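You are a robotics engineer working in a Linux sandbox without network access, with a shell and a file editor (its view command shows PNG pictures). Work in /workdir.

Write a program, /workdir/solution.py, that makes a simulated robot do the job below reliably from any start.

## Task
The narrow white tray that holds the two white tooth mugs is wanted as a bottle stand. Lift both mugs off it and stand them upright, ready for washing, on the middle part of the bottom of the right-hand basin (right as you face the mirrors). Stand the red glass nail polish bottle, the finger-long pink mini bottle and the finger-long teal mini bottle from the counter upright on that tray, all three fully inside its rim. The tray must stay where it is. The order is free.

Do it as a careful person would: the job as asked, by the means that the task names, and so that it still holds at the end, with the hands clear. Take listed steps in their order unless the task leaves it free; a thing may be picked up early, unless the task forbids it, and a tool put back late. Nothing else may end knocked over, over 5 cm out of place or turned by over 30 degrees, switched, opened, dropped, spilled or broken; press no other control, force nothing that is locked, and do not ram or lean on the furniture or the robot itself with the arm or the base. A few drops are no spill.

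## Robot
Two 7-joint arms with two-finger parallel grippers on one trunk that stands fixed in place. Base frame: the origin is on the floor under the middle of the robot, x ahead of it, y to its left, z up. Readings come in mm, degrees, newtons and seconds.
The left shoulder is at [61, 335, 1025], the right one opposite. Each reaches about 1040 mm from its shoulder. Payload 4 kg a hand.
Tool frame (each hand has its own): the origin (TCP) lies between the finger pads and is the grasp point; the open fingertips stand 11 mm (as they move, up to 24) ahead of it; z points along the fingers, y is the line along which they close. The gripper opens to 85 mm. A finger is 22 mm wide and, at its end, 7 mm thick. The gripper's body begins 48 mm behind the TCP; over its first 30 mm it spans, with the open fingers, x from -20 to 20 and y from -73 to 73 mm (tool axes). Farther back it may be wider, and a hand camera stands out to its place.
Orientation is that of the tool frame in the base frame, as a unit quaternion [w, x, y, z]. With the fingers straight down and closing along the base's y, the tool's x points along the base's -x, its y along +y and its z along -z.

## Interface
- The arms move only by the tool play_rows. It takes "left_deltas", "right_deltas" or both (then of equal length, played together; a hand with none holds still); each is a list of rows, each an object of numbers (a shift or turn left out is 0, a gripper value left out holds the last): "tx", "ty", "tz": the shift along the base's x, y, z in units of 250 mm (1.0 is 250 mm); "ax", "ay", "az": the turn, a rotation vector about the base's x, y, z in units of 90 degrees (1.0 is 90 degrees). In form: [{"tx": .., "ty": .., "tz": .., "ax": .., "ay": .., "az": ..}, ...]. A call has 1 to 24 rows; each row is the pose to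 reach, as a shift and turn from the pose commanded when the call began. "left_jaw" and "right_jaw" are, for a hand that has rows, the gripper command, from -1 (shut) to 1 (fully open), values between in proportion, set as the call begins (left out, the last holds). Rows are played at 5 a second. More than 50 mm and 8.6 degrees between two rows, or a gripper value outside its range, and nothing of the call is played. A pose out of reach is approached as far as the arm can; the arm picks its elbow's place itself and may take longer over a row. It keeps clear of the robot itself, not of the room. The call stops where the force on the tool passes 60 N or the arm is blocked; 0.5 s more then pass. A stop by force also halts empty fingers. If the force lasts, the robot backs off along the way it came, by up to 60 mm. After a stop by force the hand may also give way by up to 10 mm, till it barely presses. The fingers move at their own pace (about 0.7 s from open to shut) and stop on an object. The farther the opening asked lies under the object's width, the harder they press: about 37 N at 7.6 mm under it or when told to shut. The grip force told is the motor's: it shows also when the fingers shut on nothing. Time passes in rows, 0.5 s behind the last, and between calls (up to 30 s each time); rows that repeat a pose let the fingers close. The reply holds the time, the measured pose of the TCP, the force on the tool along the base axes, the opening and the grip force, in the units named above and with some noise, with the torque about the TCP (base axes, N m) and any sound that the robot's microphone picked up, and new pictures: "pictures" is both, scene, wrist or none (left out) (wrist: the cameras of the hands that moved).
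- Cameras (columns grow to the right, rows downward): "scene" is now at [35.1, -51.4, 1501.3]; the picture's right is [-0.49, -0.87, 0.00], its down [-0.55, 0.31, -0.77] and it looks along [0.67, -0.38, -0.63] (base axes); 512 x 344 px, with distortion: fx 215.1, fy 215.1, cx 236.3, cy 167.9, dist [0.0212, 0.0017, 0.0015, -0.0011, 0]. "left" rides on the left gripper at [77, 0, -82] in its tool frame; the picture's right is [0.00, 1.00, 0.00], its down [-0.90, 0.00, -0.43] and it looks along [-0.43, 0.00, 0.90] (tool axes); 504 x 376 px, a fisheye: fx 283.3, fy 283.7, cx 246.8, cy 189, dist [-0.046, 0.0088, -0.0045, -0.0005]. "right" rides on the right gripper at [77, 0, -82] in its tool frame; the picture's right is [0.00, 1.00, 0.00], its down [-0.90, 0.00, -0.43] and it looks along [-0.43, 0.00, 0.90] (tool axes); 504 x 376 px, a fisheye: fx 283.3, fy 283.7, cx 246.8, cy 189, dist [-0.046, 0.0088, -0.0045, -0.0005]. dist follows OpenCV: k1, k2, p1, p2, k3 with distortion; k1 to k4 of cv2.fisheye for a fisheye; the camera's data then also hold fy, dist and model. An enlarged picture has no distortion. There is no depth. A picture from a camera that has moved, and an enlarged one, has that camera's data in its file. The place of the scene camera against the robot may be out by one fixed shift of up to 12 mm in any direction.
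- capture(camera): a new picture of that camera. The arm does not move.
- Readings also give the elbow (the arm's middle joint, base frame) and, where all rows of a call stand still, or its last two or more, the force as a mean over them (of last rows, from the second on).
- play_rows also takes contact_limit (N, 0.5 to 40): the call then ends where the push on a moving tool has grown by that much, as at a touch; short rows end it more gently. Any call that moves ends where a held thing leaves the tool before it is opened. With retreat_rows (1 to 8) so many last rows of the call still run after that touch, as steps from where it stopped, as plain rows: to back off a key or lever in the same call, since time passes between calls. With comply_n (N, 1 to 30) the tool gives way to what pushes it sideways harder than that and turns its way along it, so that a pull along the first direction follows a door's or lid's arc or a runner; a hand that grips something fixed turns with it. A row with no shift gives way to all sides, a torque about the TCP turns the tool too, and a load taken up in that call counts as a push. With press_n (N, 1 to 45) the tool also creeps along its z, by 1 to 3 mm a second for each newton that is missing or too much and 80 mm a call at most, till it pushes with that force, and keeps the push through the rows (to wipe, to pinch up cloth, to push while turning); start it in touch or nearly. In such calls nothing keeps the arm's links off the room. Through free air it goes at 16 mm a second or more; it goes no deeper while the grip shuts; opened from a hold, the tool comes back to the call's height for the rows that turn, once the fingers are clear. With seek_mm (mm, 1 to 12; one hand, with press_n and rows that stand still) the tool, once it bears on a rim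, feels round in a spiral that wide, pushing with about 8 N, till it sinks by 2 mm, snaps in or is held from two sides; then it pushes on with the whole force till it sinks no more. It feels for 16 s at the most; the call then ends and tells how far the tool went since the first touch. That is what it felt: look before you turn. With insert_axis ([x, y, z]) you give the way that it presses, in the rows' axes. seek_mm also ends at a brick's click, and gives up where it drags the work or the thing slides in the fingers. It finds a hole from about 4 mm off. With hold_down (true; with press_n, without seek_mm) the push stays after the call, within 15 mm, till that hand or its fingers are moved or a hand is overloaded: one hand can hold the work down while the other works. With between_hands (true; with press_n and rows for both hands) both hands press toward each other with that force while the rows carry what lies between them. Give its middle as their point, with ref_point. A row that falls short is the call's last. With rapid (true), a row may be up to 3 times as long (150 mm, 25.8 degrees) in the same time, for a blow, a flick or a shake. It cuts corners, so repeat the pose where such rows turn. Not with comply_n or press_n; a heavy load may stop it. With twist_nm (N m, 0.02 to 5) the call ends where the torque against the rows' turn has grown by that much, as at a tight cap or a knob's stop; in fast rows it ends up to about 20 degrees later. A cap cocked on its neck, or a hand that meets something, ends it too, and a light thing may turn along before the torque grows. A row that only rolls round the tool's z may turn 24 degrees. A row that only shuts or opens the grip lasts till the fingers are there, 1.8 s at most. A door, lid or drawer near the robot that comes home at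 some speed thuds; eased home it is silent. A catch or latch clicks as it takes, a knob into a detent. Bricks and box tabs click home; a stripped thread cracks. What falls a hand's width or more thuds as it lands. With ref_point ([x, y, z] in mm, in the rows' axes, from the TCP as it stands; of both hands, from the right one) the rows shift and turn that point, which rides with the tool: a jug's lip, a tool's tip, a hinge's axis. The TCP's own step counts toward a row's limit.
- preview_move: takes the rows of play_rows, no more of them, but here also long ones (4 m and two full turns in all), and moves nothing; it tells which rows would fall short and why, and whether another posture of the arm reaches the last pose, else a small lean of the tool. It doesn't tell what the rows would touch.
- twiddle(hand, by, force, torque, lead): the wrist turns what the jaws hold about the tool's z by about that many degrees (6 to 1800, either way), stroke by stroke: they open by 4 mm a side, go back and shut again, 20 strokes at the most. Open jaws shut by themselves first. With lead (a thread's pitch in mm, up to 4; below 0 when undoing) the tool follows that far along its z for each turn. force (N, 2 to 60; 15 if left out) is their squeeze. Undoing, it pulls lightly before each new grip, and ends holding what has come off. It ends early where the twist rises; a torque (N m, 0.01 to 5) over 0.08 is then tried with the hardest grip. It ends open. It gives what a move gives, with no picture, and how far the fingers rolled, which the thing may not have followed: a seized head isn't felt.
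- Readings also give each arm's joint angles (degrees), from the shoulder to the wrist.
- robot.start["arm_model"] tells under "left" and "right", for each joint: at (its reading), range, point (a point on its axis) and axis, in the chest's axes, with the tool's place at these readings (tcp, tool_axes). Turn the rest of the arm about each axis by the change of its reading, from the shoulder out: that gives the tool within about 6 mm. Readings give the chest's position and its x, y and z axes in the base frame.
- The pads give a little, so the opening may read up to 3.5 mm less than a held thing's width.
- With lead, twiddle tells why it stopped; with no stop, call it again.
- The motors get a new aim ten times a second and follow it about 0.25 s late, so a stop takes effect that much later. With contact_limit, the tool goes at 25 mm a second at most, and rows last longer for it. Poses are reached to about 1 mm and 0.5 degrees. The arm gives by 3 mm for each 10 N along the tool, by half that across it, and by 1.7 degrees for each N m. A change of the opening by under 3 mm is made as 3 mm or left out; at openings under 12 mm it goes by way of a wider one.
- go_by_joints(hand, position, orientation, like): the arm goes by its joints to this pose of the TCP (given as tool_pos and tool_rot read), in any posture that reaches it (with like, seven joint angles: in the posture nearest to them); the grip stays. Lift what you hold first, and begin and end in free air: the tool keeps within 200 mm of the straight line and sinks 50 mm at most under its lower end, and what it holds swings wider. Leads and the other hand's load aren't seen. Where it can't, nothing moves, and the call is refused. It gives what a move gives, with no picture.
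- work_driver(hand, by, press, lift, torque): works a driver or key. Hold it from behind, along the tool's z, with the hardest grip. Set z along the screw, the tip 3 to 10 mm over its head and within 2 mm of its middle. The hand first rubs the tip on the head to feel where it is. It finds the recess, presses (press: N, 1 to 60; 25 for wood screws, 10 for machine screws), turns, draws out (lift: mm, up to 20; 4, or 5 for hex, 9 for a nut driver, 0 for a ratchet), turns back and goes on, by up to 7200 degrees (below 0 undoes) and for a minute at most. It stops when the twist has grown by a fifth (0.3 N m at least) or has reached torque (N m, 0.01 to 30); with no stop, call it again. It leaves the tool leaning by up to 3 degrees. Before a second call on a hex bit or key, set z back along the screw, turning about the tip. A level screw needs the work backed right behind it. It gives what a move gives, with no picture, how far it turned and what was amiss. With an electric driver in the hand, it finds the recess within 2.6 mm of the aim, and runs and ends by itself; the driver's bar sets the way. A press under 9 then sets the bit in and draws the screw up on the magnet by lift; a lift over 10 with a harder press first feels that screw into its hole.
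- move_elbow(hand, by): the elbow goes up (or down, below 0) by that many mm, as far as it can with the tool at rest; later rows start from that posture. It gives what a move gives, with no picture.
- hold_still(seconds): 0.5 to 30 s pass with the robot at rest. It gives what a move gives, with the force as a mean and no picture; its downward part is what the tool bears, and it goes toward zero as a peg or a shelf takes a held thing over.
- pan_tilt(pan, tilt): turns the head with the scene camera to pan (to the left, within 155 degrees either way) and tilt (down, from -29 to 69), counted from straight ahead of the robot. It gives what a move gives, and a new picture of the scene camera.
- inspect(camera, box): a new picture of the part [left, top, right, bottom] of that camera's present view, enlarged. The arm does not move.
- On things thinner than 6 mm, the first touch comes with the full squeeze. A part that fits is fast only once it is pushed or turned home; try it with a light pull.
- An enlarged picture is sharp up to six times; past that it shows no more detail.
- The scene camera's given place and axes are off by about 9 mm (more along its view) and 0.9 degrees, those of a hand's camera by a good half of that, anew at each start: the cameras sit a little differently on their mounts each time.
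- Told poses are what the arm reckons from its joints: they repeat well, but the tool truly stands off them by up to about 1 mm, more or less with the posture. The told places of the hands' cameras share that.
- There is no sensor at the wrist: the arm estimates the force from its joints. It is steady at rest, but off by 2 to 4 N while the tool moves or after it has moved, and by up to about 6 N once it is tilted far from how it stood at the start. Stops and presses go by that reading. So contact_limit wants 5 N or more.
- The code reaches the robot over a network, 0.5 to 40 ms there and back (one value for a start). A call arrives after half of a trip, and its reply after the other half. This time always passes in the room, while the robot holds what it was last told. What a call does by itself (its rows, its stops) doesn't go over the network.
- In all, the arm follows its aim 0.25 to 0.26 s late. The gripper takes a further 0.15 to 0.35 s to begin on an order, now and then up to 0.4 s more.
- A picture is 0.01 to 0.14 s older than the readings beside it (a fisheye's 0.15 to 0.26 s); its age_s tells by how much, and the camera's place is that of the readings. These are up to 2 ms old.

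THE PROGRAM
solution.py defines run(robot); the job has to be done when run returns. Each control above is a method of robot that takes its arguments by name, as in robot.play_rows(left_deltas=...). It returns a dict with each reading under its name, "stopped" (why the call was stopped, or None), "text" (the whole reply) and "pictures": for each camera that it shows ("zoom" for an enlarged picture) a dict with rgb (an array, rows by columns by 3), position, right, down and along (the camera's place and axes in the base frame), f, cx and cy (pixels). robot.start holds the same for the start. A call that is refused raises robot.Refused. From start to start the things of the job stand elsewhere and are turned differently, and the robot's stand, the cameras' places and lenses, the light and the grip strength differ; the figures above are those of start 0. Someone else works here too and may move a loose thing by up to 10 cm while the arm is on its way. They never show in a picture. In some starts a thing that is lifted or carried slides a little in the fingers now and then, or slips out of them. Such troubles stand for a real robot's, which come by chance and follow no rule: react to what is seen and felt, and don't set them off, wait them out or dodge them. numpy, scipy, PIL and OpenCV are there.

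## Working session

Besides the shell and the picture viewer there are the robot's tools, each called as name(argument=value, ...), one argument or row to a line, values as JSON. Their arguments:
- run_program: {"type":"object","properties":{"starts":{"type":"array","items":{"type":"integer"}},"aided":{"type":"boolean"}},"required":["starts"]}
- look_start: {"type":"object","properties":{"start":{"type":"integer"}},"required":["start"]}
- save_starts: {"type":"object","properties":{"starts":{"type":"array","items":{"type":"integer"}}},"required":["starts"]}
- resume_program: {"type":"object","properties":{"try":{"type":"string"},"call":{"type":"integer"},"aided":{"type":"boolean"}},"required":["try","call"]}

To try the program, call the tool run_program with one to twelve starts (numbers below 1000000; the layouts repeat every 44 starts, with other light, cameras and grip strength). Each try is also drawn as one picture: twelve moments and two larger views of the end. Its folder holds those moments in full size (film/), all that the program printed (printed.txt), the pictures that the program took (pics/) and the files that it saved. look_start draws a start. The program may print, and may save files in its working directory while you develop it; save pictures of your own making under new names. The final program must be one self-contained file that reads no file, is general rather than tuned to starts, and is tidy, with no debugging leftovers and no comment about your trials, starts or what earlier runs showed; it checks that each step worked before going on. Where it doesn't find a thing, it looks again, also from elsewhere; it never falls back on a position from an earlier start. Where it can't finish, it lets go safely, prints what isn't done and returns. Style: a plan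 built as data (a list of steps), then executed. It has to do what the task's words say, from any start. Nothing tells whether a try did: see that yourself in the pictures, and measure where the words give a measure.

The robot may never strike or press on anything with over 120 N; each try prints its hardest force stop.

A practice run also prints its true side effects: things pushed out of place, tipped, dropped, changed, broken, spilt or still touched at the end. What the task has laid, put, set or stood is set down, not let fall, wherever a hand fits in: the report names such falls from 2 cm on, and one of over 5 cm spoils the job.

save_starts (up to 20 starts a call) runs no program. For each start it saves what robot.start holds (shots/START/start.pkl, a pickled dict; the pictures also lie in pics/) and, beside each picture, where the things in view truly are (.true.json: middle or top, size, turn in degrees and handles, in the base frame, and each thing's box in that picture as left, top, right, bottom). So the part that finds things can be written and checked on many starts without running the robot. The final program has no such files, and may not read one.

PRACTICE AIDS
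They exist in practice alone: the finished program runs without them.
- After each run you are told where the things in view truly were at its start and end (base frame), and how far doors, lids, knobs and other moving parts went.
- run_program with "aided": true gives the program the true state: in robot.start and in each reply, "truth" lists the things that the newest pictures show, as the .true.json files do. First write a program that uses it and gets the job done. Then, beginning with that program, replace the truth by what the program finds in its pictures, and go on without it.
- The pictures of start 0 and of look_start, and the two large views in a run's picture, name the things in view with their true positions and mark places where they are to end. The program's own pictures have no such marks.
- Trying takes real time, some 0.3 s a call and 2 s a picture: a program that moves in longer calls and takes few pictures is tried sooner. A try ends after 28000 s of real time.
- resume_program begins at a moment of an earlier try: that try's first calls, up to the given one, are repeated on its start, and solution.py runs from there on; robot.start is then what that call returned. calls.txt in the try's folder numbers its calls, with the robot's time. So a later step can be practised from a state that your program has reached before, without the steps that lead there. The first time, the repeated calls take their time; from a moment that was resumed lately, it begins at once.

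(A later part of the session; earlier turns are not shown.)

```bash
cd /workdir && ls && wc -l src/*.py dbg.py solution.py && cat src/k_job.py
```

```text
a.txt
b.txt
ba.py
basins.py
bf.py
bt.py
build.sh
bv.py
bz.py
c14.npy
c2.npy
cam.py
dbg.py
dev.py
e1.py
e2.py
e3.py
e4.py
ed.py
fallen.py
far.py
far2.py
fing.py
he.py
heldtest.py
hl.py
holds.py
ht.py
htest.py
htshow.py
hv.py
hview2.py
kin0.py
kin_check.py
lay.py
lay2.py
lay3.py
lay_a.txt
lay_b.txt
lg.py
lib0.py
meas.py
mont.py
pics
raw.py
regress.py
regress2.py
regress3.py
regshow.py
replay.py
rn2.py
rnone.py
rstress.py
runs
sf.py
shots
showf.py
solution.py
src
src_old1
src_old2
src_old3
src_old4
src_old5
src_old6
src_old7
st.py
start0
state.py
summ.py
swings.py
t.txt
t1.py
t2.py
t3.py
t37.py
t4.py
t5.py
t50.py
t50b.py
t59.py
t6.py
t7.py
t70.py
t8.py
t9.py
tab.py
tb.py
toppled.py
truth.py
tw.py
unused.py
v
    97 src/a_head.py
    68 src/b_model.py
   208 src/c_view.py
   243 src/d_find.py
   215 src/e_space.py
   200 src/f_joints.py
   270 src/g_visit.py
   163 src/h_plan.py
   275 src/i_hand.py
   186 src/j_watch.py
   386 src/k_job.py
   125 dbg.py
  2436 solution.py
  4872 total
# ---------------------------------------------------------------- doing the job

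@dataclass(frozen=True)
class Sight:
    """A look by a hand camera at a point, from a distance, at a slant from the vertical and toward a heading."""
    point: tuple
    distance: float
    slant: float
    heading: float
    areas: tuple = ()

    def stops(self, linkage):
        stops = []
        for off_slant, off_heading, over in itertools.product((0, -10, 10), (0, -20, 20), (False, True)):
            slant, heading = self.slant + off_slant, self.heading + off_heading
            turn = tool_turn(heading, slant + 15, 180) if over else tool_turn(heading, slant - 15)
            eye = self.point - self.distance * tool_turn(heading, slant)[:, 2]
            extra = abs(off_slant) / 10 + abs(off_heading) / 20
            stops += [replace(stop, strain=stop.strain + extra)
                      for stop in stops_at(linkage, [Pose(eye - turn @ [77, 0, -82], turn)], ELBOW_SWINGS[::2])]
        return stops


BASIN_SIGHT = Sight((110, 20, 900), 470, 42, 0, (LEDGE, BOTTOM))
SIGHTS = (
    BASIN_SIGHT,
    Sight((50, -450, 830), 400, 32, 15, (COUNTER,)),
    Sight((130, 90, 900), 400, 42, 42, (LEDGE, BOTTOM)),
    Sight((80, -450, 830), 380, 40, -25, (COUNTER,)),
    Sight((130, 40, 900), 420, 42, -42, (LEDGE, BOTTOM)),
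    Sight((60, -430, 830), 380, 35, 55, (COUNTER,)),
    Sight((10, 0, 850), 400, 12, 0, (BOTTOM,)),
)
CAREFUL_PUSH, LIGHT_TOUCH = 14.0, 6.0                      # N


class Job:
    """The robot at work. Each kind of step of the plan is a method of the same name."""

    def __init__(self, robot):
        self.rig = Rig(robot)
        self.hands = {side: Hand(self.rig, side) for side in ("left", "right")}
        self.scene = Scene()
        self.tray_range = np.inf                           # from how far away the tray was measured

    @property
    def linkages(self):
        return [hand.linkage for hand in self.hands.values()]

    def other(self, hand):
        return next(each for each in self.hands.values() if each is not hand)

    # ---- getting about

    def park(self, hand):
        if not hand.parked:
            linkage = hand.linkage
            poses = [Pose(linkage.mount.place + about_z(heading) @ [380, 0, 125], tool_turn(heading + spin, 0))
                     for heading in linkage.outward * np.array([50, 65, 80]) for spin in (0, 90, 180, 270)]
            hand.travel(stops_at(linkage, poses, ELBOW_SWINGS[::2]), self.scene, self.other(hand))
            hand.parked = True

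    def manages(self, hand, goals):
        """Go to one of these stops, with the other hand out of the way; returns whether there was a way."""
        try:
            self.park(self.other(hand))
            hand.travel(goals, self.scene, self.other(hand))
        except NoWay:
            return False
        return True

    def go_to_see(self, sight):
        """Bring a hand's camera to a sight; a hand that is at work already is asked first."""
        options = []
        for hand in self.hands.values():
            router = Router(hand.linkage, self.scene, hand_balls(FULL_OPENING), [])
            if stops := router.in_the_open(sight.stops(hand.linkage)):
                effort = min(stop.strain for stop in stops) + hand.pose.gap(stops[0].pose)[0] / 400
                options.append((effort + 2 * hand.parked, hand.side, stops))
        for _, side, stops in sorted(options):
            if self.manages(hand := self.hands[side], stops):
                if hand.width < FULL_OPENING - 2:
                    hand.set_opening(FULL_OPENING)
                hand.settle()
                return hand
        return None

    # ---- looking

    def find_basin(self):
        picture, (pan, tilt) = self.rig.readings["pictures"]["scene"], self.rig.readings["head pan, tilt"]
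        fits = []
        for more_pan, more_tilt in ((0, -12), (25, -8), (-25, -8), (55, -8), (-55, -8), (0, 0)):
            fits.append(find_vanity(View(picture, View.told_pose(picture))))
            if fits[-1][1] > 0.33:
                break
            picture = self.rig.call("pan_tilt", pan=pan + more_pan, tilt=tilt + more_tilt)["pictures"]["scene"]
        self.rig.room = max(fits, key=lambda fit: fit[1])[0]
        for heading in (0, 25, -25):
            if hand := self.go_to_see(replace(BASIN_SIGHT, heading=heading)):
                for each in self.hands.values():
                    each.calibrate()
                correction, quality = refit_basin(hand.look())
                if quality > 0.7:
                    self.rig.room = self.rig.room @ correction
                    return
        raise Trouble("the basin was not found")

    def look_closely(self, name, pose):
        """A thing's pose as seen from close by, or None if it isn't about there."""
        scene, shape = self.scene.moved(name, pose), SHAPES[name]
        for heading, slant in ((30, 32), (-35, 40), (0, 52)):
            if hand := self.go_to_see(Sight(tuple(pose.apply(UP * shape.height / 2)), 270, slant, heading)):
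                find = find_near(hand.look(box_round(pose, shape, 35)), scene, name, 16.0)
                if find.score > (1.2 if shape is MUG else 1.0):
                    return find.pose
                if find.in_sight > 0.8:
                    break
        return None

    def note(self, seen, name, pose):
        if pose is not None and is_vacant(seen, SHAPES[name], pose.apply(UP * SHAPES[name].height / 2)[None, :2])[0]:
            seen.things[name] = self.scene.things[name] = pose

    def search(self, views, names, seen, lying):
        """Add to seen whichever of these things show in these views; doubtful ones get a closer look."""
        for name in filter(self.scene.things.__contains__, names):
            place = self.scene.things[name].place
            finds = [find_near(view, self.scene, name) for tile, view in views if tile.holds(place)]
            if finds and (find := max(finds, key=lambda find: find.score)).score > 1:
                self.note(seen, name, find.pose)
        for name in [name for name in names if name not in seen.things]:
            finds = [find for tile, view in views for find in find_in(view, seen, SHAPES[name], tile, lying)
                     if find.score > 1]
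            for find in sorted(finds, key=lambda find: -find.score - 0.3 * upright(find.pose))[:4]:
                if name not in seen.things and is_vacant(seen, find.shape, find.middle[None, :2])[0]:
                    self.note(seen, name, find.pose if find.beyond_doubt else self.look_closely(name, find.pose))

    def expected(self, name, area):
        alike = [pose for other, pose in self.scene.things.items() if SHAPES[other] is SHAPES[name]]
        return any(area.holds(pose.place) for pose in alike) if alike else area is (LEDGE if name in MUGS else COUNTER)

    def look_over(self, sight, seen, thorough):
        """Look for what is missing from seen: only where it is expected, or else everywhere and lying too."""
        wanted = {area: [name for name in SHAPES if name not in seen.things and (thorough or self.expected(name, area))]
                  for area in sight.areas}
        areas = [area for area in sight.areas if wanted[area] or (area is LEDGE and self.scene.tray is None)]
        if areas and (hand := self.go_to_see(sight)):
            views = [(tile, hand.look(tile.corners(seen))) for area in areas for tile in area.tiles()]
            self.search(views, [name for name in SHAPES if any(name in wanted[area] for area in areas)], seen, thorough)
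            if self.scene.tray is None:
                self.scene.tray = seen.tray = search_tray([each for each in views if each[0] in LEDGE.tiles()], seen)

    def survey(self):
        """Find all things anew, from more sides and in more places as long as one is missing."""
        seen = replace(self.scene, things={})
        for sight in SIGHTS[:2]:
            self.look_over(sight, seen, thorough=False)
        for name in [name for name in self.scene.things if name not in seen.things]:
            self.note(seen, name, self.look_closely(name, self.scene.things[name]))
        self.scene.things = dict(seen.things)
        for sight in SIGHTS:
            self.look_over(sight, seen, thorough=True)
        if self.scene.tray is not None and any(name in BOTTLES for name in self.things_at_tray()):
            self.look_at_tray()

    def plan(self):
        """The steps that are left. If none seems possible, look from close by, then pass the furniture closer."""
        self.scene.slack = 0.0
        steps = make_plan(self.linkages, self.scene)
        left = [name for name in self.scene.things if not in_place(self.scene, name)]
        for slack in (0.0, 2.5, 5.0):
            if left and not steps:
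                for name in left:
                    if pose := self.look_closely(name, self.scene.things[name]):
                        self.scene.things[name] = pose
                self.scene.slack, self.scene.impasses = slack, []
                steps = make_plan(self.linkages, self.scene)
        return steps

    def confirm(self, hand, name):
        """Check that a thing is about where it should be, unless it is hidden, and note its exact pose."""
        hand.settle()
        known = self.scene.things[name]
        find = find_near(hand.look(box_round(known, SHAPES[name], 30)), self.scene, name)
        if find.score > (1.1 if find.hidden else 0.7 if find.pose.gap(known)[0] < 4 else 0.9):
            self.scene.things[name] = find.pose
        elif not find.hidden:
            raise Trouble(f"the {name} isn't where it was expected")

    def check_around(self, hand, place):
        """Check on the things round a place; returns whether one of them stands otherwise than was thought."""
        names = [name for name, pose in self.scene.things.items() if 10 < np.linalg.norm(pose.place - place) < 170]
        scene = self.scene.moved(hand.load.name, hand.pose @ hand.load.grip.held) if hand.load else self.scene
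        view, changed = names and hand.look(), False
        for name in names:
            find = find_near(view, scene, name, 16.0)
            if find.score < 0.5 and find.in_sight > 0.75:
                raise Trouble(f"the {name} has been moved")
            if find.beyond_doubt and not find.hidden and find.pose.gap(scene.things[name])[0] > 7:
                self.scene.things[name], changed = find.pose, True
        return changed

    def things_at_tray(self):
        return [name for name, pose in self.scene.things.items() if tray_margin(self.scene.tray, pose.place) > -30]

    def look_at_tray(self, _step=None):
        """Measure the tray and what stands on it. Unless it has moved, its closest measurement holds."""
        scene, known, names = self.scene, self.scene.tray, self.things_at_tray()
        near = np.arange(-20, 21, 2.5)
        guesses = np.r_[known.place[:2], azimuth(known.turn[:, 0])] + grid(near, near, np.arange(-24, 25, 4))
        for distance, heading in itertools.product((290,) if names else (195, 240, 290), (0, 35, -35)):
            if not (hand := self.go_to_see(Sight(tuple(known.place), distance, 38, heading))):
                continue
            view = hand.look(known.apply(grid([-95, 95], [-60, 60], [0, 70])))
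            finds = {name: find for name in names if (find := find_near(view, scene, name, 16.0)).score > 0.85}
            scene.things.update({name: find.pose for name, find in finds.items()})
            tray, quality = find_tray(view, scene, guesses)
            if quality < 0.35:
                continue
            if distance > self.tray_range and np.less(known.gap(tray), (9, 4)).all():
                scene.things.update({name: find.pose.shifted(known.place - tray.place) for name, find in finds.items()})
            else:
                scene.tray, self.tray_range = tray, distance
            return
        scene.tray, self.tray_range = None, np.inf
        raise Trouble("the tray isn't where it was expected")

    # ---- taking

    def go_to_take(self, name, spot):
        """Go to where the best of the ways to bring a thing to a spot begins; returns its first visit."""
        tried = []
        for _, take, leave in itertools.islice(ways_to_bring(self.linkages, self.scene, name, spot), 150):
            hand, postures = self.hands[take.side], np.array([take.exit.angles, leave.entries[0].angles])
            if len(tried) > 15 or any(joint_distance(postures, others).max() < 0.6 for others in tried):
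                continue
            tried.append(postures)
            balls = loaded_balls(SHAPES[name], take.grip)
            router = Router(hand.linkage, self.scene.moved(name), balls, [], take.grip.held)
            if router.route(take.exit, leave.entries) and self.manages(hand, take.entries):
                return take
        self.scene.impasses.append((self.scene.things[name].place, spot.place))
        raise Trouble(f"no hand can bring the {name} to its place")

    def approach(self, name, visit):
        """Bring the open fingers round a thing, looking on the way; returns False if it stands too far off for that."""
        hand, planned = self.hands[visit.side], self.scene.things[name]
        hand.set_opening(visit.grip.opening(taking=True))
        if self.check_around(hand, planned.place):
            return False
        for leg in (visit.empty_way[0], 0 * UP):
            self.confirm(hand, name)
            moved = self.scene.things[name].place - planned.place
            if np.linalg.norm(moved) > 7:
                return False
            hand.way_out.insert(0, hand.pose)
            hand.go(visit.tool.shifted(moved + leg), contact_limit=CAREFUL_PUSH)
        return True

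    def take(self, step):
        name = step.name
        for again in range(4):
            visit = self.go_to_take(name, step.target(self.scene))
            self.scene.failures.append(visit.tool)
            if self.approach(name, visit):
                break
            if not again:
                self.scene.failures.pop()
        else:
            raise Trouble(f"the {name} can't be got at")
        hand, grip = self.hands[visit.side], visit.grip
        hand.set_opening(0)
        off = hand.pose.inverse().apply(self.scene.things[name].place) - grip.held.place
        grip = replace(grip, held=grip.held.shifted(off * [1, 0, 1]))
        if abs(hand.width + 1.5 - grip.width) > 4 + 0.1 * grip.width or hand.width < 0.3 * grip.width:
            hand.set_opening(grip.opening(taking=True))
            raise Trouble(f"the fingers did not shut on the {name}")
        self.scene.failures.pop()
        self.scene = self.scene.moved(name)
        hand.take_up(name, grip)
        hand.way_out = [hand.pose.shifted(shift) for shift in visit.loaded_way]
        hand.back_out()

    # ---- leaving

    def site_for(self, hand, spot):
        return Site([hand.linkage], self.scene, hand.load.name, spot, [hand.load.grip], taking=False)

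    def carry(self, hand, spot):
        """Go to where the best way to leave the load on a spot begins; returns that visit."""
        for visit in self.site_for(hand, spot).options_from(hand.angles):
            if self.manages(hand, visit.entries):
                return visit
        raise Trouble(f"the {hand.load.name} can't be set down there as it is held")

    def go_to_leave(self, hand, spot):
        """Bring the load just over a spot, anew if it slides much; returns the visit and the pose it is to rest in."""
        hand.follow_load()
        for tries_left in (3, 2, 1, 0):
            visit = self.carry(hand, spot)
            resting = visit.tool @ visit.grip.held
            if (hand.follow_load() or self.check_around(hand, spot.place)) and tries_left:
                continue
            for leg in (visit.loaded_way[0], LIFT * UP):
                hand.way_out.insert(0, hand.pose)
                hand.go((resting @ hand.load.grip.held.inverse()).shifted(leg), contact_limit=CAREFUL_PUSH)
            if not (hand.follow_load() and tries_left):
                break
        return visit, resting

    def put_down(self, hand, spot, most_early=LIFT):
        """Lower the load till it is felt to stand, no more than so many mm early; then let go and look."""
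        visit, resting = self.go_to_leave(hand, spot)
        name, grip = hand.load.name, hand.load.grip
        tool = resting @ grip.held.inverse()
        hand.way_out.insert(0, tool.shifted(LIFT * UP))
        hand.go(tool.shifted(LIFT * UP), contact_limit=CAREFUL_PUSH)
        for depth in (7, 16):
            if hand.glide(tool.shifted(-depth * UP), stride=2.5, contact_limit=LIGHT_TOUCH):
                break
        early = hand.pose.place[2] - tool.place[2]
        if early > most_early:
            raise Trouble(f"the {name} met something {early:.0f} mm above its place")
        hand.load, self.scene = None, self.scene.moved(name, spot)
        hand.way_out = [hand.pose.shifted(shift) for shift in visit.empty_way]
        hand.set_opening(grip.opening(taking=False))
        hand.back_out()
        self.confirm(hand, name)

    def leave(self, step):
        hand = next(hand for hand in self.hands.values() if hand.load)
        try:
            self.put_down(hand, step.target(self.scene), 6.5 if step.on_tray else LIFT)
        except Snagged:
            origin, tool = hand.load.origin, hand.load.origin @ hand.load.grip.held.inverse()
            self.put_down(hand, origin)
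            self.scene.failures.append(tool)
            raise

    def resting_places(self, hand):
        """While a hand has a load, the spots where that can be set down as it is held; the last ones lean a little."""
        spots = RELAY_SPOTS + MUG_SPOTS + [hand.load.origin]
        leans = [Pose(4 * UP, from_vector(12 * axis)) for axis in about_z([0, 90, 180, 270])[..., 0]]
        for spot in spots + [spot @ lean for spot in spots for lean in leans]:
            if hand.load and is_free(self.scene, hand.load.name, spot):
                if np.isfinite(self.site_for(hand, spot).least_cost()):
                    yield spot

    def empty_the_hands(self):
        """Set down whatever is held, at worst right where the hand is, and get the hands into free air."""
        for hand in self.hands.values():
            attempt(hand.back_out)
            for spot in itertools.islice(self.resting_places(hand), 12) if hand.load else ():
                attempt(self.put_down, hand, spot)
                attempt(hand.back_out)
            if hand.load:
                attempt(hand.lower_and_let_go)


def attempt(action, *arguments):
    """Do something and tell what got in the way; returns whether nothing did."""
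    try:
        action(*arguments)
        return True
    except Trouble as trouble:
        print(trouble)
        return False


def run(robot):
    job = Job(robot)
    if attempt(job.find_basin):
        for _ in range(12):
            if attempt(job.survey):
                plan = job.plan()
                if not plan:
                    break
                for step in plan:
                    if not attempt(getattr(job, step.action), step):
                        break
            job.empty_the_hands()
        for hand in job.hands.values():
            attempt(job.park, hand)
    undone = [name for name in SHAPES if not in_place(job.scene, name)]
    print("Not in place: " + ", ".join(undone) if undone else "Everything is in place.")
```

```bash
cd /workdir && cat src/i_hand.py
```

```text
# ---------------------------------------------------------------- the hands

class Trouble(Exception):
    """A step has not worked out."""


class NoWay(Trouble):
    """A move could not be made, and nothing has moved."""


class Snagged(Trouble):
    """Something has been gripped along with the load."""


class Rig:
    """The robot, its newest readings, and the basin's frame as seen from its base."""

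    def __init__(self, robot):
        self.robot, self.readings, self.room = robot, dict(robot.start), flat_pose(0, 0)

    def call(self, control, **arguments):
        try:
            reply = getattr(self.robot, control)(**arguments)
        except self.robot.Refused as refusal:
            raise NoWay(f"{control} was refused: {refusal}") from None
        self.readings.update(reply)
        return reply


class Imprint:
    """The long, clear edges that a thing showed the hand's camera when it was gripped, as points on it (tool frame)."""

    def __init__(self, view, shape, held, tool):
        view, down, eye = view.blunted(0.1), -tool.turn[2], view.pose.place
        self.shape, self.held, self.slide = shape, held, np.zeros(3)
        self.ways = np.array([unit(down * [1, 0, 1]), unit(np.cross(down, [0, 1, 0]))])
        _, chains, sizes, _ = cv2.connectedComponentsWithStats(np.uint8(np.linalg.norm(view.thin_edges, axis=2) > 0.6))
        rows, columns = np.nonzero((chains > 0) & (sizes[chains, cv2.CC_STAT_AREA] >= 25))
        rays = np.c_[(np.c_[columns, rows] - view.centre) / view.focal, np.ones(len(rows))] @ view.pose.turn.T
        depths = np.arange(36.0, 200.0, 2.0)
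        gaps = to_thing(eye + rays[:, None] * depths[:, None], shape, held)
        least = gaps.min(1)
        depth = depths[(gaps < np.maximum(least, 0)[:, None] + 0.5).argmax(1)]
        points, fingers = eye + rays * depth[:, None], cv2.erode(view.free, np.ones((13, 13)))[rows, columns]
        on_it = np.flatnonzero(np.where(fingers > 1000, least < 2.5, (least < 0.3) & (depth < fingers - 10))
                               & (sight_gaps(furniture_field(), tool.apply(eye), tool.apply(points)) > 2))
        on_it = on_it[::1 + len(on_it) // 400]
        across = np.arctan2(*view.thin_edges[rows, columns][on_it].T[::-1]) / 2
        self.points = points[on_it]
        self.tangents = np.c_[-np.sin(across), np.cos(across), 0 * across] @ view.pose.turn.T

    @property
    def scanty(self):
        return len(self.points) < 80

    def follow(self, view):
        """The thing's pose in a later picture; it is taken to sit as before unless that clearly shows otherwise.

        It may slide (down, across, swivel) between the pads. A mug shows so few edges that its outline counts too.
        """
        clear, faint = view.blunted(0.1), view.blunted(0.02)

        def score(slides, blur):
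            turns, shifts = np.swapaxes(about_y(slides[:, 2]), 1, 2), slides[:, :2] @ self.ways
            total = clear.match(self.points @ turns + shifts[:, None], self.tangents @ turns, 1.0, blur)
            if self.shape is MUG:
                mug = Facing(faint, MUG, self.held.place @ turns + shifts, self.held.turn[:, 2] @ turns)
                total = total + mug.edge_match(blur + 1.5) - 0.1
            return total - 0.02 * np.sqrt(1 + np.square((slides - self.slide) / [4, 1, 2.5]).sum(1))

        guesses = grid(np.arange(-3, 28, 1.5), np.arange(-6, 6.1, 1.5), np.arange(-18, 19, 2))
        fits = [polish_guess(score, start, [1, 1, 1.5], (4.0, 2.5, 2.0), 80)
                for start in peaks(guesses, in_chunks(score, guesses, 4.0), [4, 4, 6], 4)]
        slide, quality = max(fits, key=lambda fit: fit[1])
        if quality > max(0.2, score(self.slide[None], 2.0)[0] + 0.04):
            self.slide = slide
        return Pose(self.slide[:2] @ self.ways, about_y(self.slide[2])) @ self.held


@dataclass
class Load:
    """What a hand holds, and where it came from."""
    name: str
    grip: Grip
    origin: Pose
    imprint: Imprint = None

    @property
    def shape(self):
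        return SHAPES[self.name]


class Hand:
    """One arm with its gripper and camera. All poses are in the basin's frame."""

    def __init__(self, rig, side):
        self.rig, self.side, self.load, self.parked = rig, side, None, False
        self.way_out = []                                  # poses that lead back into free air
        self.wide_picture = rig.readings["pictures"][side]
        self.camera = self.told_camera = self.base_pose.inverse() @ View.told_pose(self.wide_picture)

    def reading(self, name):
        return np.array(self.rig.readings[f"{self.side}_{name}"], float)

    @property
    def base_pose(self):
        return Pose(self.reading("tool_pos"), Rotation.from_quat(np.roll(self.reading("tool_rot"), -1)).as_matrix())

    @property
    def pose(self):
        return self.rig.room.inverse() @ self.base_pose

    @property
    def angles(self):
        return self.reading("joint angles")

    @property
    def width(self):
        return float(self.reading("gripper_width"))

    @property
    def force(self):
        return float(np.linalg.norm(self.reading("ft_force")))

    @property
    def linkage(self):
        place, axes = (np.array(self.rig.readings[f"chest {name}"], float) for name in ("position", "axes"))
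        return Linkage(self.side, self.rig.room.inverse() @ Pose(place, axes.T))

    # ---- moving

    def move(self, control, **arguments):
        """Make a call that moves, and see that the load is still there; returns why it was stopped, or None."""
        stopped = self.rig.call(control, **arguments)["stopped"]
        if stopped and self.load:
            self.rig.call("hold_still", seconds=1.0)
        if self.load and self.width < 0.3 * self.load.grip.width:
            name, self.load = self.load.name, None
            raise Trouble(f"the {name} has slipped out of the fingers")
        return stopped

    def settle(self):
        self.move("hold_still", seconds=0.5)

    def play(self, shifts_and_turns, **options):
        rows = [dict(zip(("tx", "ty", "tz", "ax", "ay", "az"), np.r_[shift / 250, turn / 90].tolist()))
                for shift, turn in shifts_and_turns]
        return self.move("play_rows", **{f"{self.side}_deltas": rows}, **options)

    def glide(self, pose, stride=25.0, **options):
        """Go straight to a pose; returns what kept the hand from getting there, or None."""
        start, (distance, angle) = self.pose, self.pose.gap(pose)
        count = int(np.ceil(max(distance / stride, angle / 6, 1)))
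        path = [self.rig.room @ start.toward(pose, (i + 1) / count) for i in range(count)]
        for first in range(0, count, 24):
            start = self.base_pose
            if stopped := self.play([(each.place - start.place, to_vector(each.turn @ start.turn.T))
                                     for each in path[first:first + 24]], **options):
                return stopped
        short = self.base_pose.place - path[-1].place
        if np.linalg.norm(short) < 2.5:
            return None
        self.play([(np.clip(short, -25, 25), 0 * short)])  # ease off, so that the next rows count from here
        return f"it was held back by {np.linalg.norm(short):.0f} mm"

    def go(self, pose, **options):
        """As glide, but it has to get there."""
        hindrance = self.glide(pose, **options)
        distance, angle = self.pose.gap(pose)
        if distance > 4 or angle > 3:
            raise Trouble(f"the {self.side} hand fell short: {hindrance}")

    def set_opening(self, width):
        jaw = float(np.clip(2 * width / FULL_OPENING - 1, -1, 1))
        self.play([(0 * UP, 0 * UP)] * 4, **{f"{self.side}_jaw": jaw})

    def back_out(self):
        while self.way_out:
            self.glide(self.way_out[0])
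            self.way_out.pop(0)

    def lower_and_let_go(self):
        above, opening = self.pose, self.load.grip.opening(taking=False)
        self.glide(above.shifted((COUNTER_Z - above.place[2]) * UP), stride=5.0, contact_limit=LIGHT_TOUCH)
        self.load = None
        self.set_opening(opening)
        self.glide(above)

    def swing(self, stop, splits=2):
        """Go to a stop by the joints; if that is refused, in shorter legs and at last in a straight line."""
        target = self.rig.room @ stop.pose
        try:
            stopped = self.move("go_by_joints", hand=self.side, position=target.place.tolist(),
                                orientation=np.roll(Rotation.from_matrix(target.turn).as_quat(), 1).tolist(),
                                like=stop.angles.tolist())
        except NoWay:
            if not splits:
                return self.go(stop.pose)
            angles = (self.angles + stop.angles) / 2
            for part in (Stop(Pose(*self.linkage.frames(angles)[2:]), angles), stop):
                self.swing(part, splits - 1)
            return None
        if stopped:
            raise Trouble(f"the {self.side} arm was stopped on its way: {stopped}")
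        return None

    def travel(self, goals, scene, other):
        """Go through free air to the handiest of these stops."""
        self.back_out()
        balls = loaded_balls(self.load.shape, self.load.grip) if self.load else hand_balls(self.width)
        held = self.load.grip.held if self.load else None
        router = Router(self.linkage, scene, balls, other.linkage.links(other.angles), held)
        route = router.route(Stop(self.pose, self.angles), goals) if goals else None
        if route is None:
            raise NoWay(f"there is no free way for the {self.side} arm")
        self.parked = False
        for stop in route:
            pull = self.force
            if np.abs(stop.angles - self.angles).max() < 12 and self.pose.gap(stop.pose)[0] < 60:
                self.go(stop.pose)
            else:
                self.swing(stop)
            if self.load and self.force > max(12, pull + 3):
                raise Snagged(f"something holds the {self.load.name} back")

    # ---- looking

    def calibrate(self):
        """See how the camera sits. The brighter of two pictures, pixel by pixel, keeps the open fingers alone dark."""
        picture = self.rig.call("capture", camera=self.side)["pictures"][self.side]
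        both = {**picture, "rgb": np.maximum(picture["rgb"], self.wide_picture["rgb"])}
        self.camera = self.told_camera @ camera_error(View(both, self.told_camera), self.width)

    def view(self, points=None):
        """A picture, in the tool's frame, of all the camera sees or of the part that holds these points."""
        if points is None:
            picture = self.rig.call("capture", camera=self.side)["pictures"][self.side]
        else:
            wide = View(self.wide_picture, self.camera)
            pixels = wide.project(points)
            low, high = np.clip(pixels.min(0), 0, wide.size - 60), np.clip(pixels.max(0), 60, wide.size)
            reply = self.rig.call("inspect", camera=self.side, box=np.r_[low, high].round().tolist())
            picture = reply["pictures"]["zoom"]
        view = View(picture, self.camera)
        for block in finger_blocks(self.width):
            view.hide(block)
        return view

    def look(self, points=None):
        """The same in the basin's frame."""
        view = self.view(None if points is None else self.pose.inverse().apply(points))
        view.pose = self.pose @ view.pose
        return view

    def view_load(self):
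        self.settle()
        held = self.load.imprint.held if self.load.imprint else self.load.grip.held
        return self.view(box_round(held, self.load.shape, 14))

    def take_up(self, name, grip):
        """Note what the fingers have shut on, and how it looks there."""
        self.load = Load(name, grip, self.pose @ grip.held)
        self.load.imprint = Imprint(self.view_load(), self.load.shape, grip.held, self.pose)

    def follow_load(self):
        """See how the load sits in the fingers by now; returns whether it has shifted much."""
        load, before, view = self.load, self.load.grip.held, self.view_load()
        if load.imprint.scanty:
            load.imprint = Imprint(view, load.shape, before, self.pose)
        else:
            load.grip = replace(load.grip, held=load.imprint.follow(view))
        distance, angle = before.gap(load.grip.held)
        return distance > 7 or angle > 6
```

```bash
cd /workdir && cat src/a_head.py src/b_model.py src/g_visit.py
```

```text
"""Move two tooth mugs from their tray into the basin and stand three small bottles on the tray.

Lengths are in mm and angles in degrees. Once the right-hand basin has been found, all work is done
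in its frame: the origin lies on the floor under the middle of its bottom, u points to the wall,
v to the left and z up.
"""
import copy
import functools
import heapq
import itertools
from dataclasses import dataclass, field, replace

import cv2
import numpy as np
from scipy.ndimage import map_coordinates
from scipy.spatial import cKDTree
from scipy.spatial.transform import Rotation

UP = np.array([0.0, 0.0, 1.0])


# ---------------------------------------------------------------- geometry

def unit(vectors):
    vectors = np.asarray(vectors, float)
    return vectors / np.maximum(np.linalg.norm(vectors, axis=-1, keepdims=True), 1e-9)


def about_z(degrees):
    a = np.radians(np.asarray(degrees, float))
    c, s, o = np.cos(a), np.sin(a), np.zeros_like(a)
    return np.stack([c, -s, o, s, c, o, o, o, o + 1], -1).reshape(a.shape + (3, 3))


def about_y(degrees):
    a = np.radians(np.asarray(degrees, float))
    c, s, o = np.cos(a), np.sin(a), np.zeros_like(a)
    return np.stack([c, o, s, o, o + 1, o, -s, o, c], -1).reshape(a.shape + (3, 3))


def from_vector(degrees):
    return Rotation.from_rotvec(degrees, degrees=True).as_matrix()


def to_vector(matrix):
    return Rotation.from_matrix(matrix).as_rotvec(degrees=True)


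def ramp(values, zero, one):
    return np.clip((values - zero) / (one - zero), 0, 1).astype(np.float32)


def grid(*axes):
    return np.stack(np.meshgrid(*axes, indexing="ij"), -1).reshape(-1, len(axes)).astype(float)


def combined(rows, values):
    """Every row with every one of the values after it."""
    return np.c_[np.repeat(rows, len(values), 0), np.tile(values, len(rows))]


@dataclass
class Pose:
    """A place and an orientation; the columns of turn are the frame's axes."""
    place: np.ndarray
    turn: np.ndarray

    def __matmul__(self, other):
        return Pose(self.place + self.turn @ other.place, self.turn @ other.turn)

    def inverse(self):
        return Pose(-self.turn.T @ self.place, self.turn.T)

    def apply(self, points):
        return np.asarray(points, float) @ self.turn.T + self.place

    def shifted(self, by):
        return Pose(self.place + by, self.turn)

    def toward(self, other, part):
        swing = to_vector(other.turn @ self.turn.T)
        return Pose(self.place + (other.place - self.place) * part, from_vector(swing * part) @ self.turn)

    def gap(self, other):
        """Distance and angle to another pose."""
        return np.linalg.norm(other.place - self.place), np.linalg.norm(to_vector(other.turn @ self.turn.T))


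def flat_pose(u, v, yaw=0.0, z=0.0):
    return Pose(np.array([u, v, z], float), about_z(yaw))


def tool_turn(heading, tilt, roll=0.0):
    """Fingers leaning by tilt from straight down toward heading; with no roll the camera is underneath."""
    return about_z(heading) @ about_y(-tilt) @ np.diag([-1.0, 1.0, -1.0]) @ about_z(roll)


# ---------------------------------------------------------------- the furniture, in the basin's frame

COUNTER_Z, BOTTOM_Z, LEDGE_Z, TRAY_FLOOR_Z, TRAY_RIM_Z = 813.0, 827.0, 925.0, 929.0, 937.0
COUNTER_FRONT_U, WALL_U = -97.0, 288.0
BASIN_FRONT_U, BASIN_BACK_U, BASIN_HALF_V, BASIN_CORNER, LEDGE_FRONT_U = -112.0, 278.0, 290.0, 40.0, 135.0
OTHER_BASIN_V = 690.0
PLUG, PLUG_RADIUS = np.array([38.0, 0.0, 828.0]), 31.0
TAP = np.array([195.0, -5.0, LEDGE_Z])
MIRROR_U, MIRROR_RADIUS, MIRROR_ROUND_Z, MIRROR_VS = 175.0, 216.0, 1416.0, (-65.0, 525.0)
TRAY_HALF_LENGTH, TRAY_HALF_WIDTH, TRAY_CORNER, TRAY_WALL = 75.0, 39.0, 30.0, 3.0


# ---------------------------------------------------------------- the things

@dataclass(frozen=True)
class Shape:
    """A thing that is round about its axis; heights count from its foot."""
    height: float
    solids: tuple          # (low, high, radius): cylinders that enclose it
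    flanks: tuple          # (low, high, radius there, radius there): straight sides
    rings: tuple           # (height, radius, the way it faces, weight): circular edges
    sections: tuple        # (height, radius): discs within it that hide what lies beyond
    bands: tuple           # (colour, low, high, radius, upward slope, weight), the telling colour first
    colour_weight: float
    grip_height: float
    grip_width: float
    play: float            # how much wider than that the fingers stand when they come or go
    bore: float = -np.inf  # the radius of its hollow

    @property
    def radius(self):
        return self.solids[0][2]

    @property
    def lying_height(self):
        return min(self.radius, 28.3) if self.flanks[0][0] < 20 else 14.0


def mini_bottle(colour, label):
    return Shape(92.0, ((0, 74, 15.3), (74, 92, 12.0)), ((3, 63, 15.0, 15.0), (78, 91, 12.0, 11.7)),
                 ((1, 14.6, "down", 1), (17, 15.2, "out", 1), (56, 15.2, "out", 1), (76, 12.0, "out", 0.6),
                  (91.7, 11.3, "up", 1.5)),
                 ((1, 14.5), (64, 14.5), (91, 11.3)),
                 ((colour, 3, 14, 15, 0, 2), (colour, 58, 64, 15, 0, 1), (colour, 66, 69, 13.5, 0.15, 1),
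                  (label, 22, 52, 15, 0, 1), ("pale", 79, 89, 12, 0, 1)),
                 1.0, 55.0, 30.0, 15.0)


MUG = Shape(75.0, ((0, 75, 30.0),), ((12, 73, 26.9, 29.7),),
            ((74.3, 29.7, "up", 1), (74.6, 27.2, "up", 1), (1, 25.8, "down", 0.4), (5, 24.2, "inside", 0.7)),
            ((1, 25.5), (74.5, 29.5)),
            (("pale", 25, 65, 28, 0, 1),), 0.3, 52.0, 58.0, 18.0, 27.0)
POLISH = Shape(70.0, ((0, 36, 18.0), (36, 70, 7.5)), ((41, 68, 7.3, 6.1),),
               ((69.3, 5.6, "up", 1), (36.5, 7.4, "out", 1)),
               ((69, 5.6),),
               (("red", 8, 24, 14, 0, 0.8), ("red", 30, 34, 11, 1, 1.2), ("dark", 42, 66, 6.5, 0, 1.5)),
               1.0, 65.0, 14.0, 18.0)
SHAPES = {
    "first mug": MUG,
    "second mug": MUG,
    "nail polish": POLISH,
    "pink mini bottle": mini_bottle("pink", "pale"),
    "teal mini bottle": mini_bottle("teal", "dark"),
}
MUGS = [name for name, shape in SHAPES.items() if shape is MUG]
BOTTLES = [name for name in SHAPES if name not in MUGS]


# ---------------------------------------------------------------- how to take and leave a thing

FULL_OPENING = 85.0
HEADINGS = np.arange(-180.0, 180.0, 10.0)
GRIP_TILTS = (0, 15, -15, 30, -30, 38, -38, 46, -46, 54, -54, 62)
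OUT = np.array([-1.0, 0.0, 0.0])
LIFT = 22.0


def upright(pose):
    return pose.turn[2, 2] > 0.97


@dataclass
class Grip:
    """A way to hold a thing: its pose in the tool frame, and the opening when shut on it."""
    held: Pose
    width: float
    play: float
    surcharge: float = 0.0

    def opening(self, taking):
        """How wide the fingers stand when they come or go."""
        return self.width + self.play * (1.0 if taking else 0.7)


def loaded_balls(shape, grip):
    """The hand with its load; the load counts as a little slimmer, since it may start out close to something."""
    return np.r_[hand_balls(grip.width), thing_balls(shape, grip.held) - np.float32([0, 0, 0, 3])]


def pinch_risk(grip, places, turns):
    """What it costs that the shutting pads may catch the towel, at each tool pose."""
    sides = np.outer([-0.5, 0.5], [grip.width, grip.opening(taking=True)]).ravel()
    swept = np.float32(grid([-11, 0, 11], sides, finger_tip(grip.width) - np.array([0, 12, 24, 36])))
    return 30 * ramp(towel_field()(carried(swept, places, turns)).min(-1), 20, 4)


def rim_grip(tilt, side):
    """One finger inside a mug and one outside, with the pads along its slightly slanting wall."""
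    depth, lean = 24.0, np.radians(tilt)
    span = 11 * (np.cos(lean) + 1 / np.cos(lean)) + depth * abs(np.tan(lean))
    inner = np.sqrt(MUG.bore ** 2 - span ** 2 / 4)
    width, turn = MUG.radius - inner, from_vector([-2.5 * side, 0, 0]) @ tool_turn(0, tilt)
    tip = np.array([np.sign(tilt) * (span / 2 - 11 * np.cos(lean)), side * (inner + width / 2 - 0.8),
                    MUG.height - depth])
    return Grip(Pose(tip - finger_tip(width) * turn[:, 2], turn).inverse(), width, 17.0, 4.0)


def low_grip(tilt):
    """The fingertips low on a mug's sides."""
    turn = tool_turn(0, tilt)
    return Grip(Pose(30 * UP - 12 * turn[:, 2], turn).inverse(), MUG.grip_width - 1, MUG.play, 2.0)


def cap_grip(shape, tilt):
    """The fingertips on a bottle's cap, reaching only a little past its axis."""
    width, turn, lean, past = 2 * shape.solids[1][2], tool_turn(0, tilt), np.radians(abs(tilt)), 8.0
    tip = np.array([np.sign(tilt) * (past - 11 * np.cos(lean)), 0,
                    shape.height - 14 + past * np.tan(lean) - 11 * np.sin(lean)])
    return Grip(Pose(tip - finger_tip(width) * turn[:, 2], turn).inverse(), width, 11.0, 9.0)


def lying_grips(shape):
    """Grips across a thing that lies: best deep on its middle, else by the fingertips, with less play or on its cap."""
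    middle = min(shape.solids[0][1] - 7, 46), 2 * shape.lying_height
    holds = [(*middle, 22.0, depth, depth / 6) for depth in (0, 8, 12, 15)] + [(*middle, 11.0, 15, 8.0)]
    holds += [((low + high) / 2, 2 * radius, 11.0, 15, 12.0) for low, high, radius in shape.solids[1:]]
    return [Grip(Pose(UP * height + side * OUT * depth, tool_turn(0, side * tilt)).inverse(), width, play, surcharge)
            for height, width, play, depth, surcharge in holds
            for tilt in (40, 50, 60, 75, 90, 110) for side in (1, -1)]


def grips_for(shape, pose):
    """The grips to choose from."""
    if not upright(pose):
        return lying_grips(shape)
    grips = [Grip(Pose(UP * shape.grip_height, tool_turn(0, tilt)).inverse(), shape.grip_width, shape.play)
             for tilt in GRIP_TILTS]
    if shape is MUG:
        grips += [low_grip(tilt) for tilt in (38, -38, 46, -46, 54, 62)]
        return grips + [rim_grip(tilt, side) for tilt in (18, -18, 27, -27, 36, -36) for side in (-1, 1)]
    return grips + [cap_grip(shape, tilt) for tilt in (8, -8, 20, -20, 32, -32, 44, -44)]


def empty_ways(tool):
    """Paths (shifts from the grasp) by which open fingers may leave a thing."""
    back = -tool.turn[:, 2]
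    firsts = [65 * unit(back + lean) for lean in (0, 2 * back * [1, 1, 0], 1.2 * UP)]
    return [np.array([first, first + then]) for first in firsts for then in (first, 90 * OUT + 20 * UP, 80 * UP)]


def loaded_ways(tool):
    """Paths by which a held thing may leave its place; all begin straight up."""
    back = -tool.turn[:, 2]
    slants = [unit(back + 2 * back * [1, 1, 0]), back, unit(OUT + back * [1, 1, 0]) + 0.3 * UP]
    slants += [about_z(aside) @ OUT + 0.4 * UP for aside in (-12, 12)]
    ways = [(LIFT * UP, 125 * slant) for slant in slants]
    ways += [(60 * UP, 70 * UP), (60 * UP, 90 * back), (95 * UP, 90 * OUT + 10 * UP)]
    return [np.array([first, first + then]) for first, then in ways]


def along_ways(ways, start):
    return np.array([np.r_[np.linspace(start, first, 4), np.linspace(first, last, 8)[1:]] for first, last in ways])


def carrying_cost(linkage, starts, ends, axes, lean=0.0):
    """The joints' way with a held thing, how much more than lean its axis leans halfway, and a change of the bend."""
    halfway = np.einsum("...ij,...j->...i", linkage.frames((starts + ends) / 2)[3], axes)
    return (joint_distance(starts, ends) + np.maximum(polar(halfway) - lean - 15, 0) / 8
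            + 7 * (starts[..., 5] * ends[..., 5] < 0))


@dataclass
class Visit:
    """The tool's pose at a thing's place, with the paths and postures for coming and going."""
    cost: float
    side: str
    grip: Grip
    tool: Pose
    empty_way: np.ndarray
    loaded_way: np.ndarray
    entries: list
    exit: Stop

    def effort_from(self, linkage, angles, lean=0.0):
        ends = np.array([stop.angles for stop in self.entries])
        return carrying_cost(linkage, angles, ends, self.grip.held.turn[:, 2], lean).min()


class Site:
    """All the ways in which a hand may take a thing from one pose, or leave it there.

    Its tables run over hand, grip, heading and the wrist's bend. Their costs start out as hopeful guesses and
    are worked out one by one, as far as needed.
    """

    def __init__(self, linkages, scene, name, pose, grips, taking):
        self.linkages, self.scene, self.shape = linkages, scene.moved(name), SHAPES[name]
        self.pose, self.grips, self.taking, self.visits = pose, grips, taking, {}
        spins, tools = pose.turn @ about_z(HEADINGS), [grip.held.inverse() for grip in grips]
        self.places = np.array([pose.place + spins @ tool.place for tool in tools])
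        self.turns = np.array([spins @ tool.turn for tool in tools])
        risk = np.array([self.scene.risk(hand_balls(grip.width, grip.opening(taking)), places, turns)
                         + grip.surcharge / 2 + (pinch_risk(grip, places, turns) if taking else 0)
                         for grip, places, turns in zip(grips, self.places, self.turns)])
        risk += np.square(polar(-self.turns[..., 2]) / 70)
        for tool in scene.failures:
            if np.linalg.norm(tool.place - pose.place) < 100:
                risk += 8 * ramp((self.turns * tool.turn).sum((2, 3)), 2.7, 2.95)
        wrists = self.places - WRIST_TO_TOOL * self.turns[..., 2]
        spans = np.array([np.linalg.norm(wrists - linkage.mount.place, axis=-1) for linkage in linkages])
        self.bounds = np.where(spans < UPPER_ARM + FOREARM - 4, risk, np.inf)
        self.known = np.zeros(self.bounds.shape + (2,), bool)

    def tables(self):
        costs, postures = np.full(self.known.shape, np.inf, np.float32), np.zeros(self.known.shape + (7,), np.float32)
        for hand, linkage in enumerate(self.linkages):
            some = self.bounds[hand] < 60
            if some.any():
                angles, strain = linkage.postures(self.places[some], self.turns[some], ELBOW_SWINGS[1::2])
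                costs[hand, some] = self.bounds[hand, some][:, None] + strain.min(2)
                postures[hand, some] = np.take_along_axis(angles, strain.argmin(2)[..., None, None], 2)[:, :, 0]
        return costs, postures

    def hopes(self):
        """The table of costs; the more have been worked out, the less is hoped of the rest."""
        tried = len(self.visits)
        return self.tables[0] + np.float32(np.where(self.known, 0, 0.8 + 0.12 * tried if tried < 150 else np.inf))

    def way_costs(self, tool, shifts, balls):
        places = tool.place + shifts
        risk = self.scene.risk(balls, places, tool.turn)
        room = self.scene.gaps(carried(balls, places[:, -1], tool.turn), balls[:, 3]).min(0)
        return np.where(room > 12, 0.5 * risk.mean(1) + 0.3 * risk.max(1) + 2 * risk[:, -1], np.inf)

    def way_postures(self, linkage, tool, shifts, bend):
        """For each way and posture, the joint angles at its end and the strain along it."""
        places = tool.place + np.concatenate([0 * shifts[:, :1], shifts[:, [3, 7, 10]]], 1)
        angles, strain = linkage.postures(places.reshape(-1, 3), np.broadcast_to(tool.turn, (4 * len(places), 3, 3)))
        angles, strain = angles[:, bend].reshape(len(places), 4, -1, 7), strain[:, bend].reshape(len(places), 4, -1)
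        return angles[:, -1], strain.max(1) + np.square(np.abs(np.diff(angles, axis=1)).max((1, 3)) / 35)

    def work_out(self, hand, index, heading, bend):
        tool, grip = Pose(self.places[index, heading], self.turns[index, heading]), self.grips[index]
        ways = empty_ways(tool), loaded_ways(tool)
        shifts = along_ways(ways[0], -16 * tool.turn[:, 2]), along_ways(ways[1], LIFT * UP)
        balls = hand_balls(grip.opening(self.taking)), loaded_balls(self.shape, grip)
        costs = [self.way_costs(tool, *each) for each in zip(shifts, balls)]
        points = carried(balls[0], tool.place + shifts[0], tool.turn)
        gaps = (to_thing(points, self.shape, self.pose) - balls[0][:, 3]).min(-1)
        costs[0] += np.where(gaps.min(1) > 2, ramp(gaps[:, -1], 35, 10), np.inf) + 0.02 * np.arange(len(gaps))
        costs[1] += over_the_edge(self.pose.place + shifts[1][:, -1])
        angles, strains = zip(*(self.way_postures(self.linkages[hand], tool, each, bend) for each in shifts))
        totals = [cost[:, None] + 0.5 * strain for cost, strain in zip(costs, strains)]
        total = totals[0].min(0) + totals[1].min(0)
        best = total.argmin()
        picks = [each[:, best].argmin() for each in totals]
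        strain = np.maximum(strains[0][picks[0]], strains[1][picks[1]])
        ends = [[Stop(tool.shifted(ways[i][pick][-1]), posture, load) for posture, load in zip(angles[i][pick], strain)]
                for i, pick in enumerate(picks)]
        coming, going = ends if self.taking else ends[::-1]
        cost = self.bounds[hand, index, heading] + total[best] if strain[best] < 12 else np.inf
        entries = [stop for stop in coming if stop.strain < strain[best] + 2
                   and not (self.taking and np.abs(stop.angles - coming[best].angles).max() > 180)]
        return Visit(cost, self.linkages[hand].side, grip, tool, ways[0][picks[0]], ways[1][picks[1]], entries,
                     going[best])

    def visit(self, choice):
        if choice not in self.visits:
            self.visits[choice] = self.work_out(*choice)
            self.tables[0][choice], self.known[choice] = self.visits[choice].cost, True
        return self.visits[choice]

    def options(self, extra=0.0):
        """Its visits, the cheapest first."""
        extra = np.zeros(self.known.shape) + extra
        while np.isfinite((totals := self.hopes() + extra).min()):
            choice = np.unravel_index(totals.argmin(), totals.shape)
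            if self.known[choice]:
                extra[choice] = np.inf
                yield self.visits[choice]
            self.visit(choice)

    def options_from(self, angles):
        """The best few for one arm with one grip that comes from these joint angles."""
        linkage = self.linkages[0]
        postures, strain = linkage.postures(self.places[0], self.turns[0])
        hopes = (carrying_cost(linkage, angles, postures, self.grips[0].held.turn[:, 2]) + strain / 2).min(-1)
        return sorted(itertools.islice(self.options(hopes), 10),
                      key=lambda visit: visit.cost + visit.effort_from(linkage, angles))

    def least_bound(self):
        return self.bounds.min()

    def least_cost(self):
        return next((visit.cost for visit in self.options()), np.inf)


def carrying_guesses(source, target, lean):
    """For each pair of visits, about what it costs to carry the thing from one to the other."""
    starts, ends = np.broadcast_arrays(source.tables[1][:, :, :, None], target.tables[1][:, :, None])
    costs = np.full(starts.shape[:-1], np.inf, np.float32)
    axes = np.array([grip.held.turn[:, 2] for grip in source.grips])
    for hand, linkage in enumerate(source.linkages):
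        some = np.isfinite(source.tables[0][hand, :, :, None] + target.tables[0][hand, :, None])
        costs[hand][some] = carrying_cost(linkage, starts[hand][some], ends[hand][some], axes[some.nonzero()[0]], lean)
    return costs


def transfers(source, target, limit=np.inf):
    """Costs under limit and pairs of visits with one hand, one grip and one bend of the wrist; the cheapest first."""
    if source.least_bound() + target.least_bound() >= limit:
        return
    lean = polar(source.pose.turn[:, 2])
    way = carrying_guesses(source, target, lean)
    while (totals := source.hopes()[:, :, :, None] + target.hopes()[:, :, None] + way).min() < limit:
        choice = hand, index, first, last, bend = np.unravel_index(totals.argmin(), totals.shape)
        take, leave = (hand, index, first, bend), (hand, index, last, bend)
        if source.known[take] and target.known[leave]:
            effort = target.visit(leave).effort_from(source.linkages[hand], source.visit(take).exit.angles, lean)
            guess, way[choice] = way[choice], effort
            if effort < guess + 1:
                way[choice] = np.inf
                yield float(totals[choice]), source.visit(take), target.visit(leave)
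        elif np.isfinite(target.visit(leave).cost):
            source.visit(take)
```

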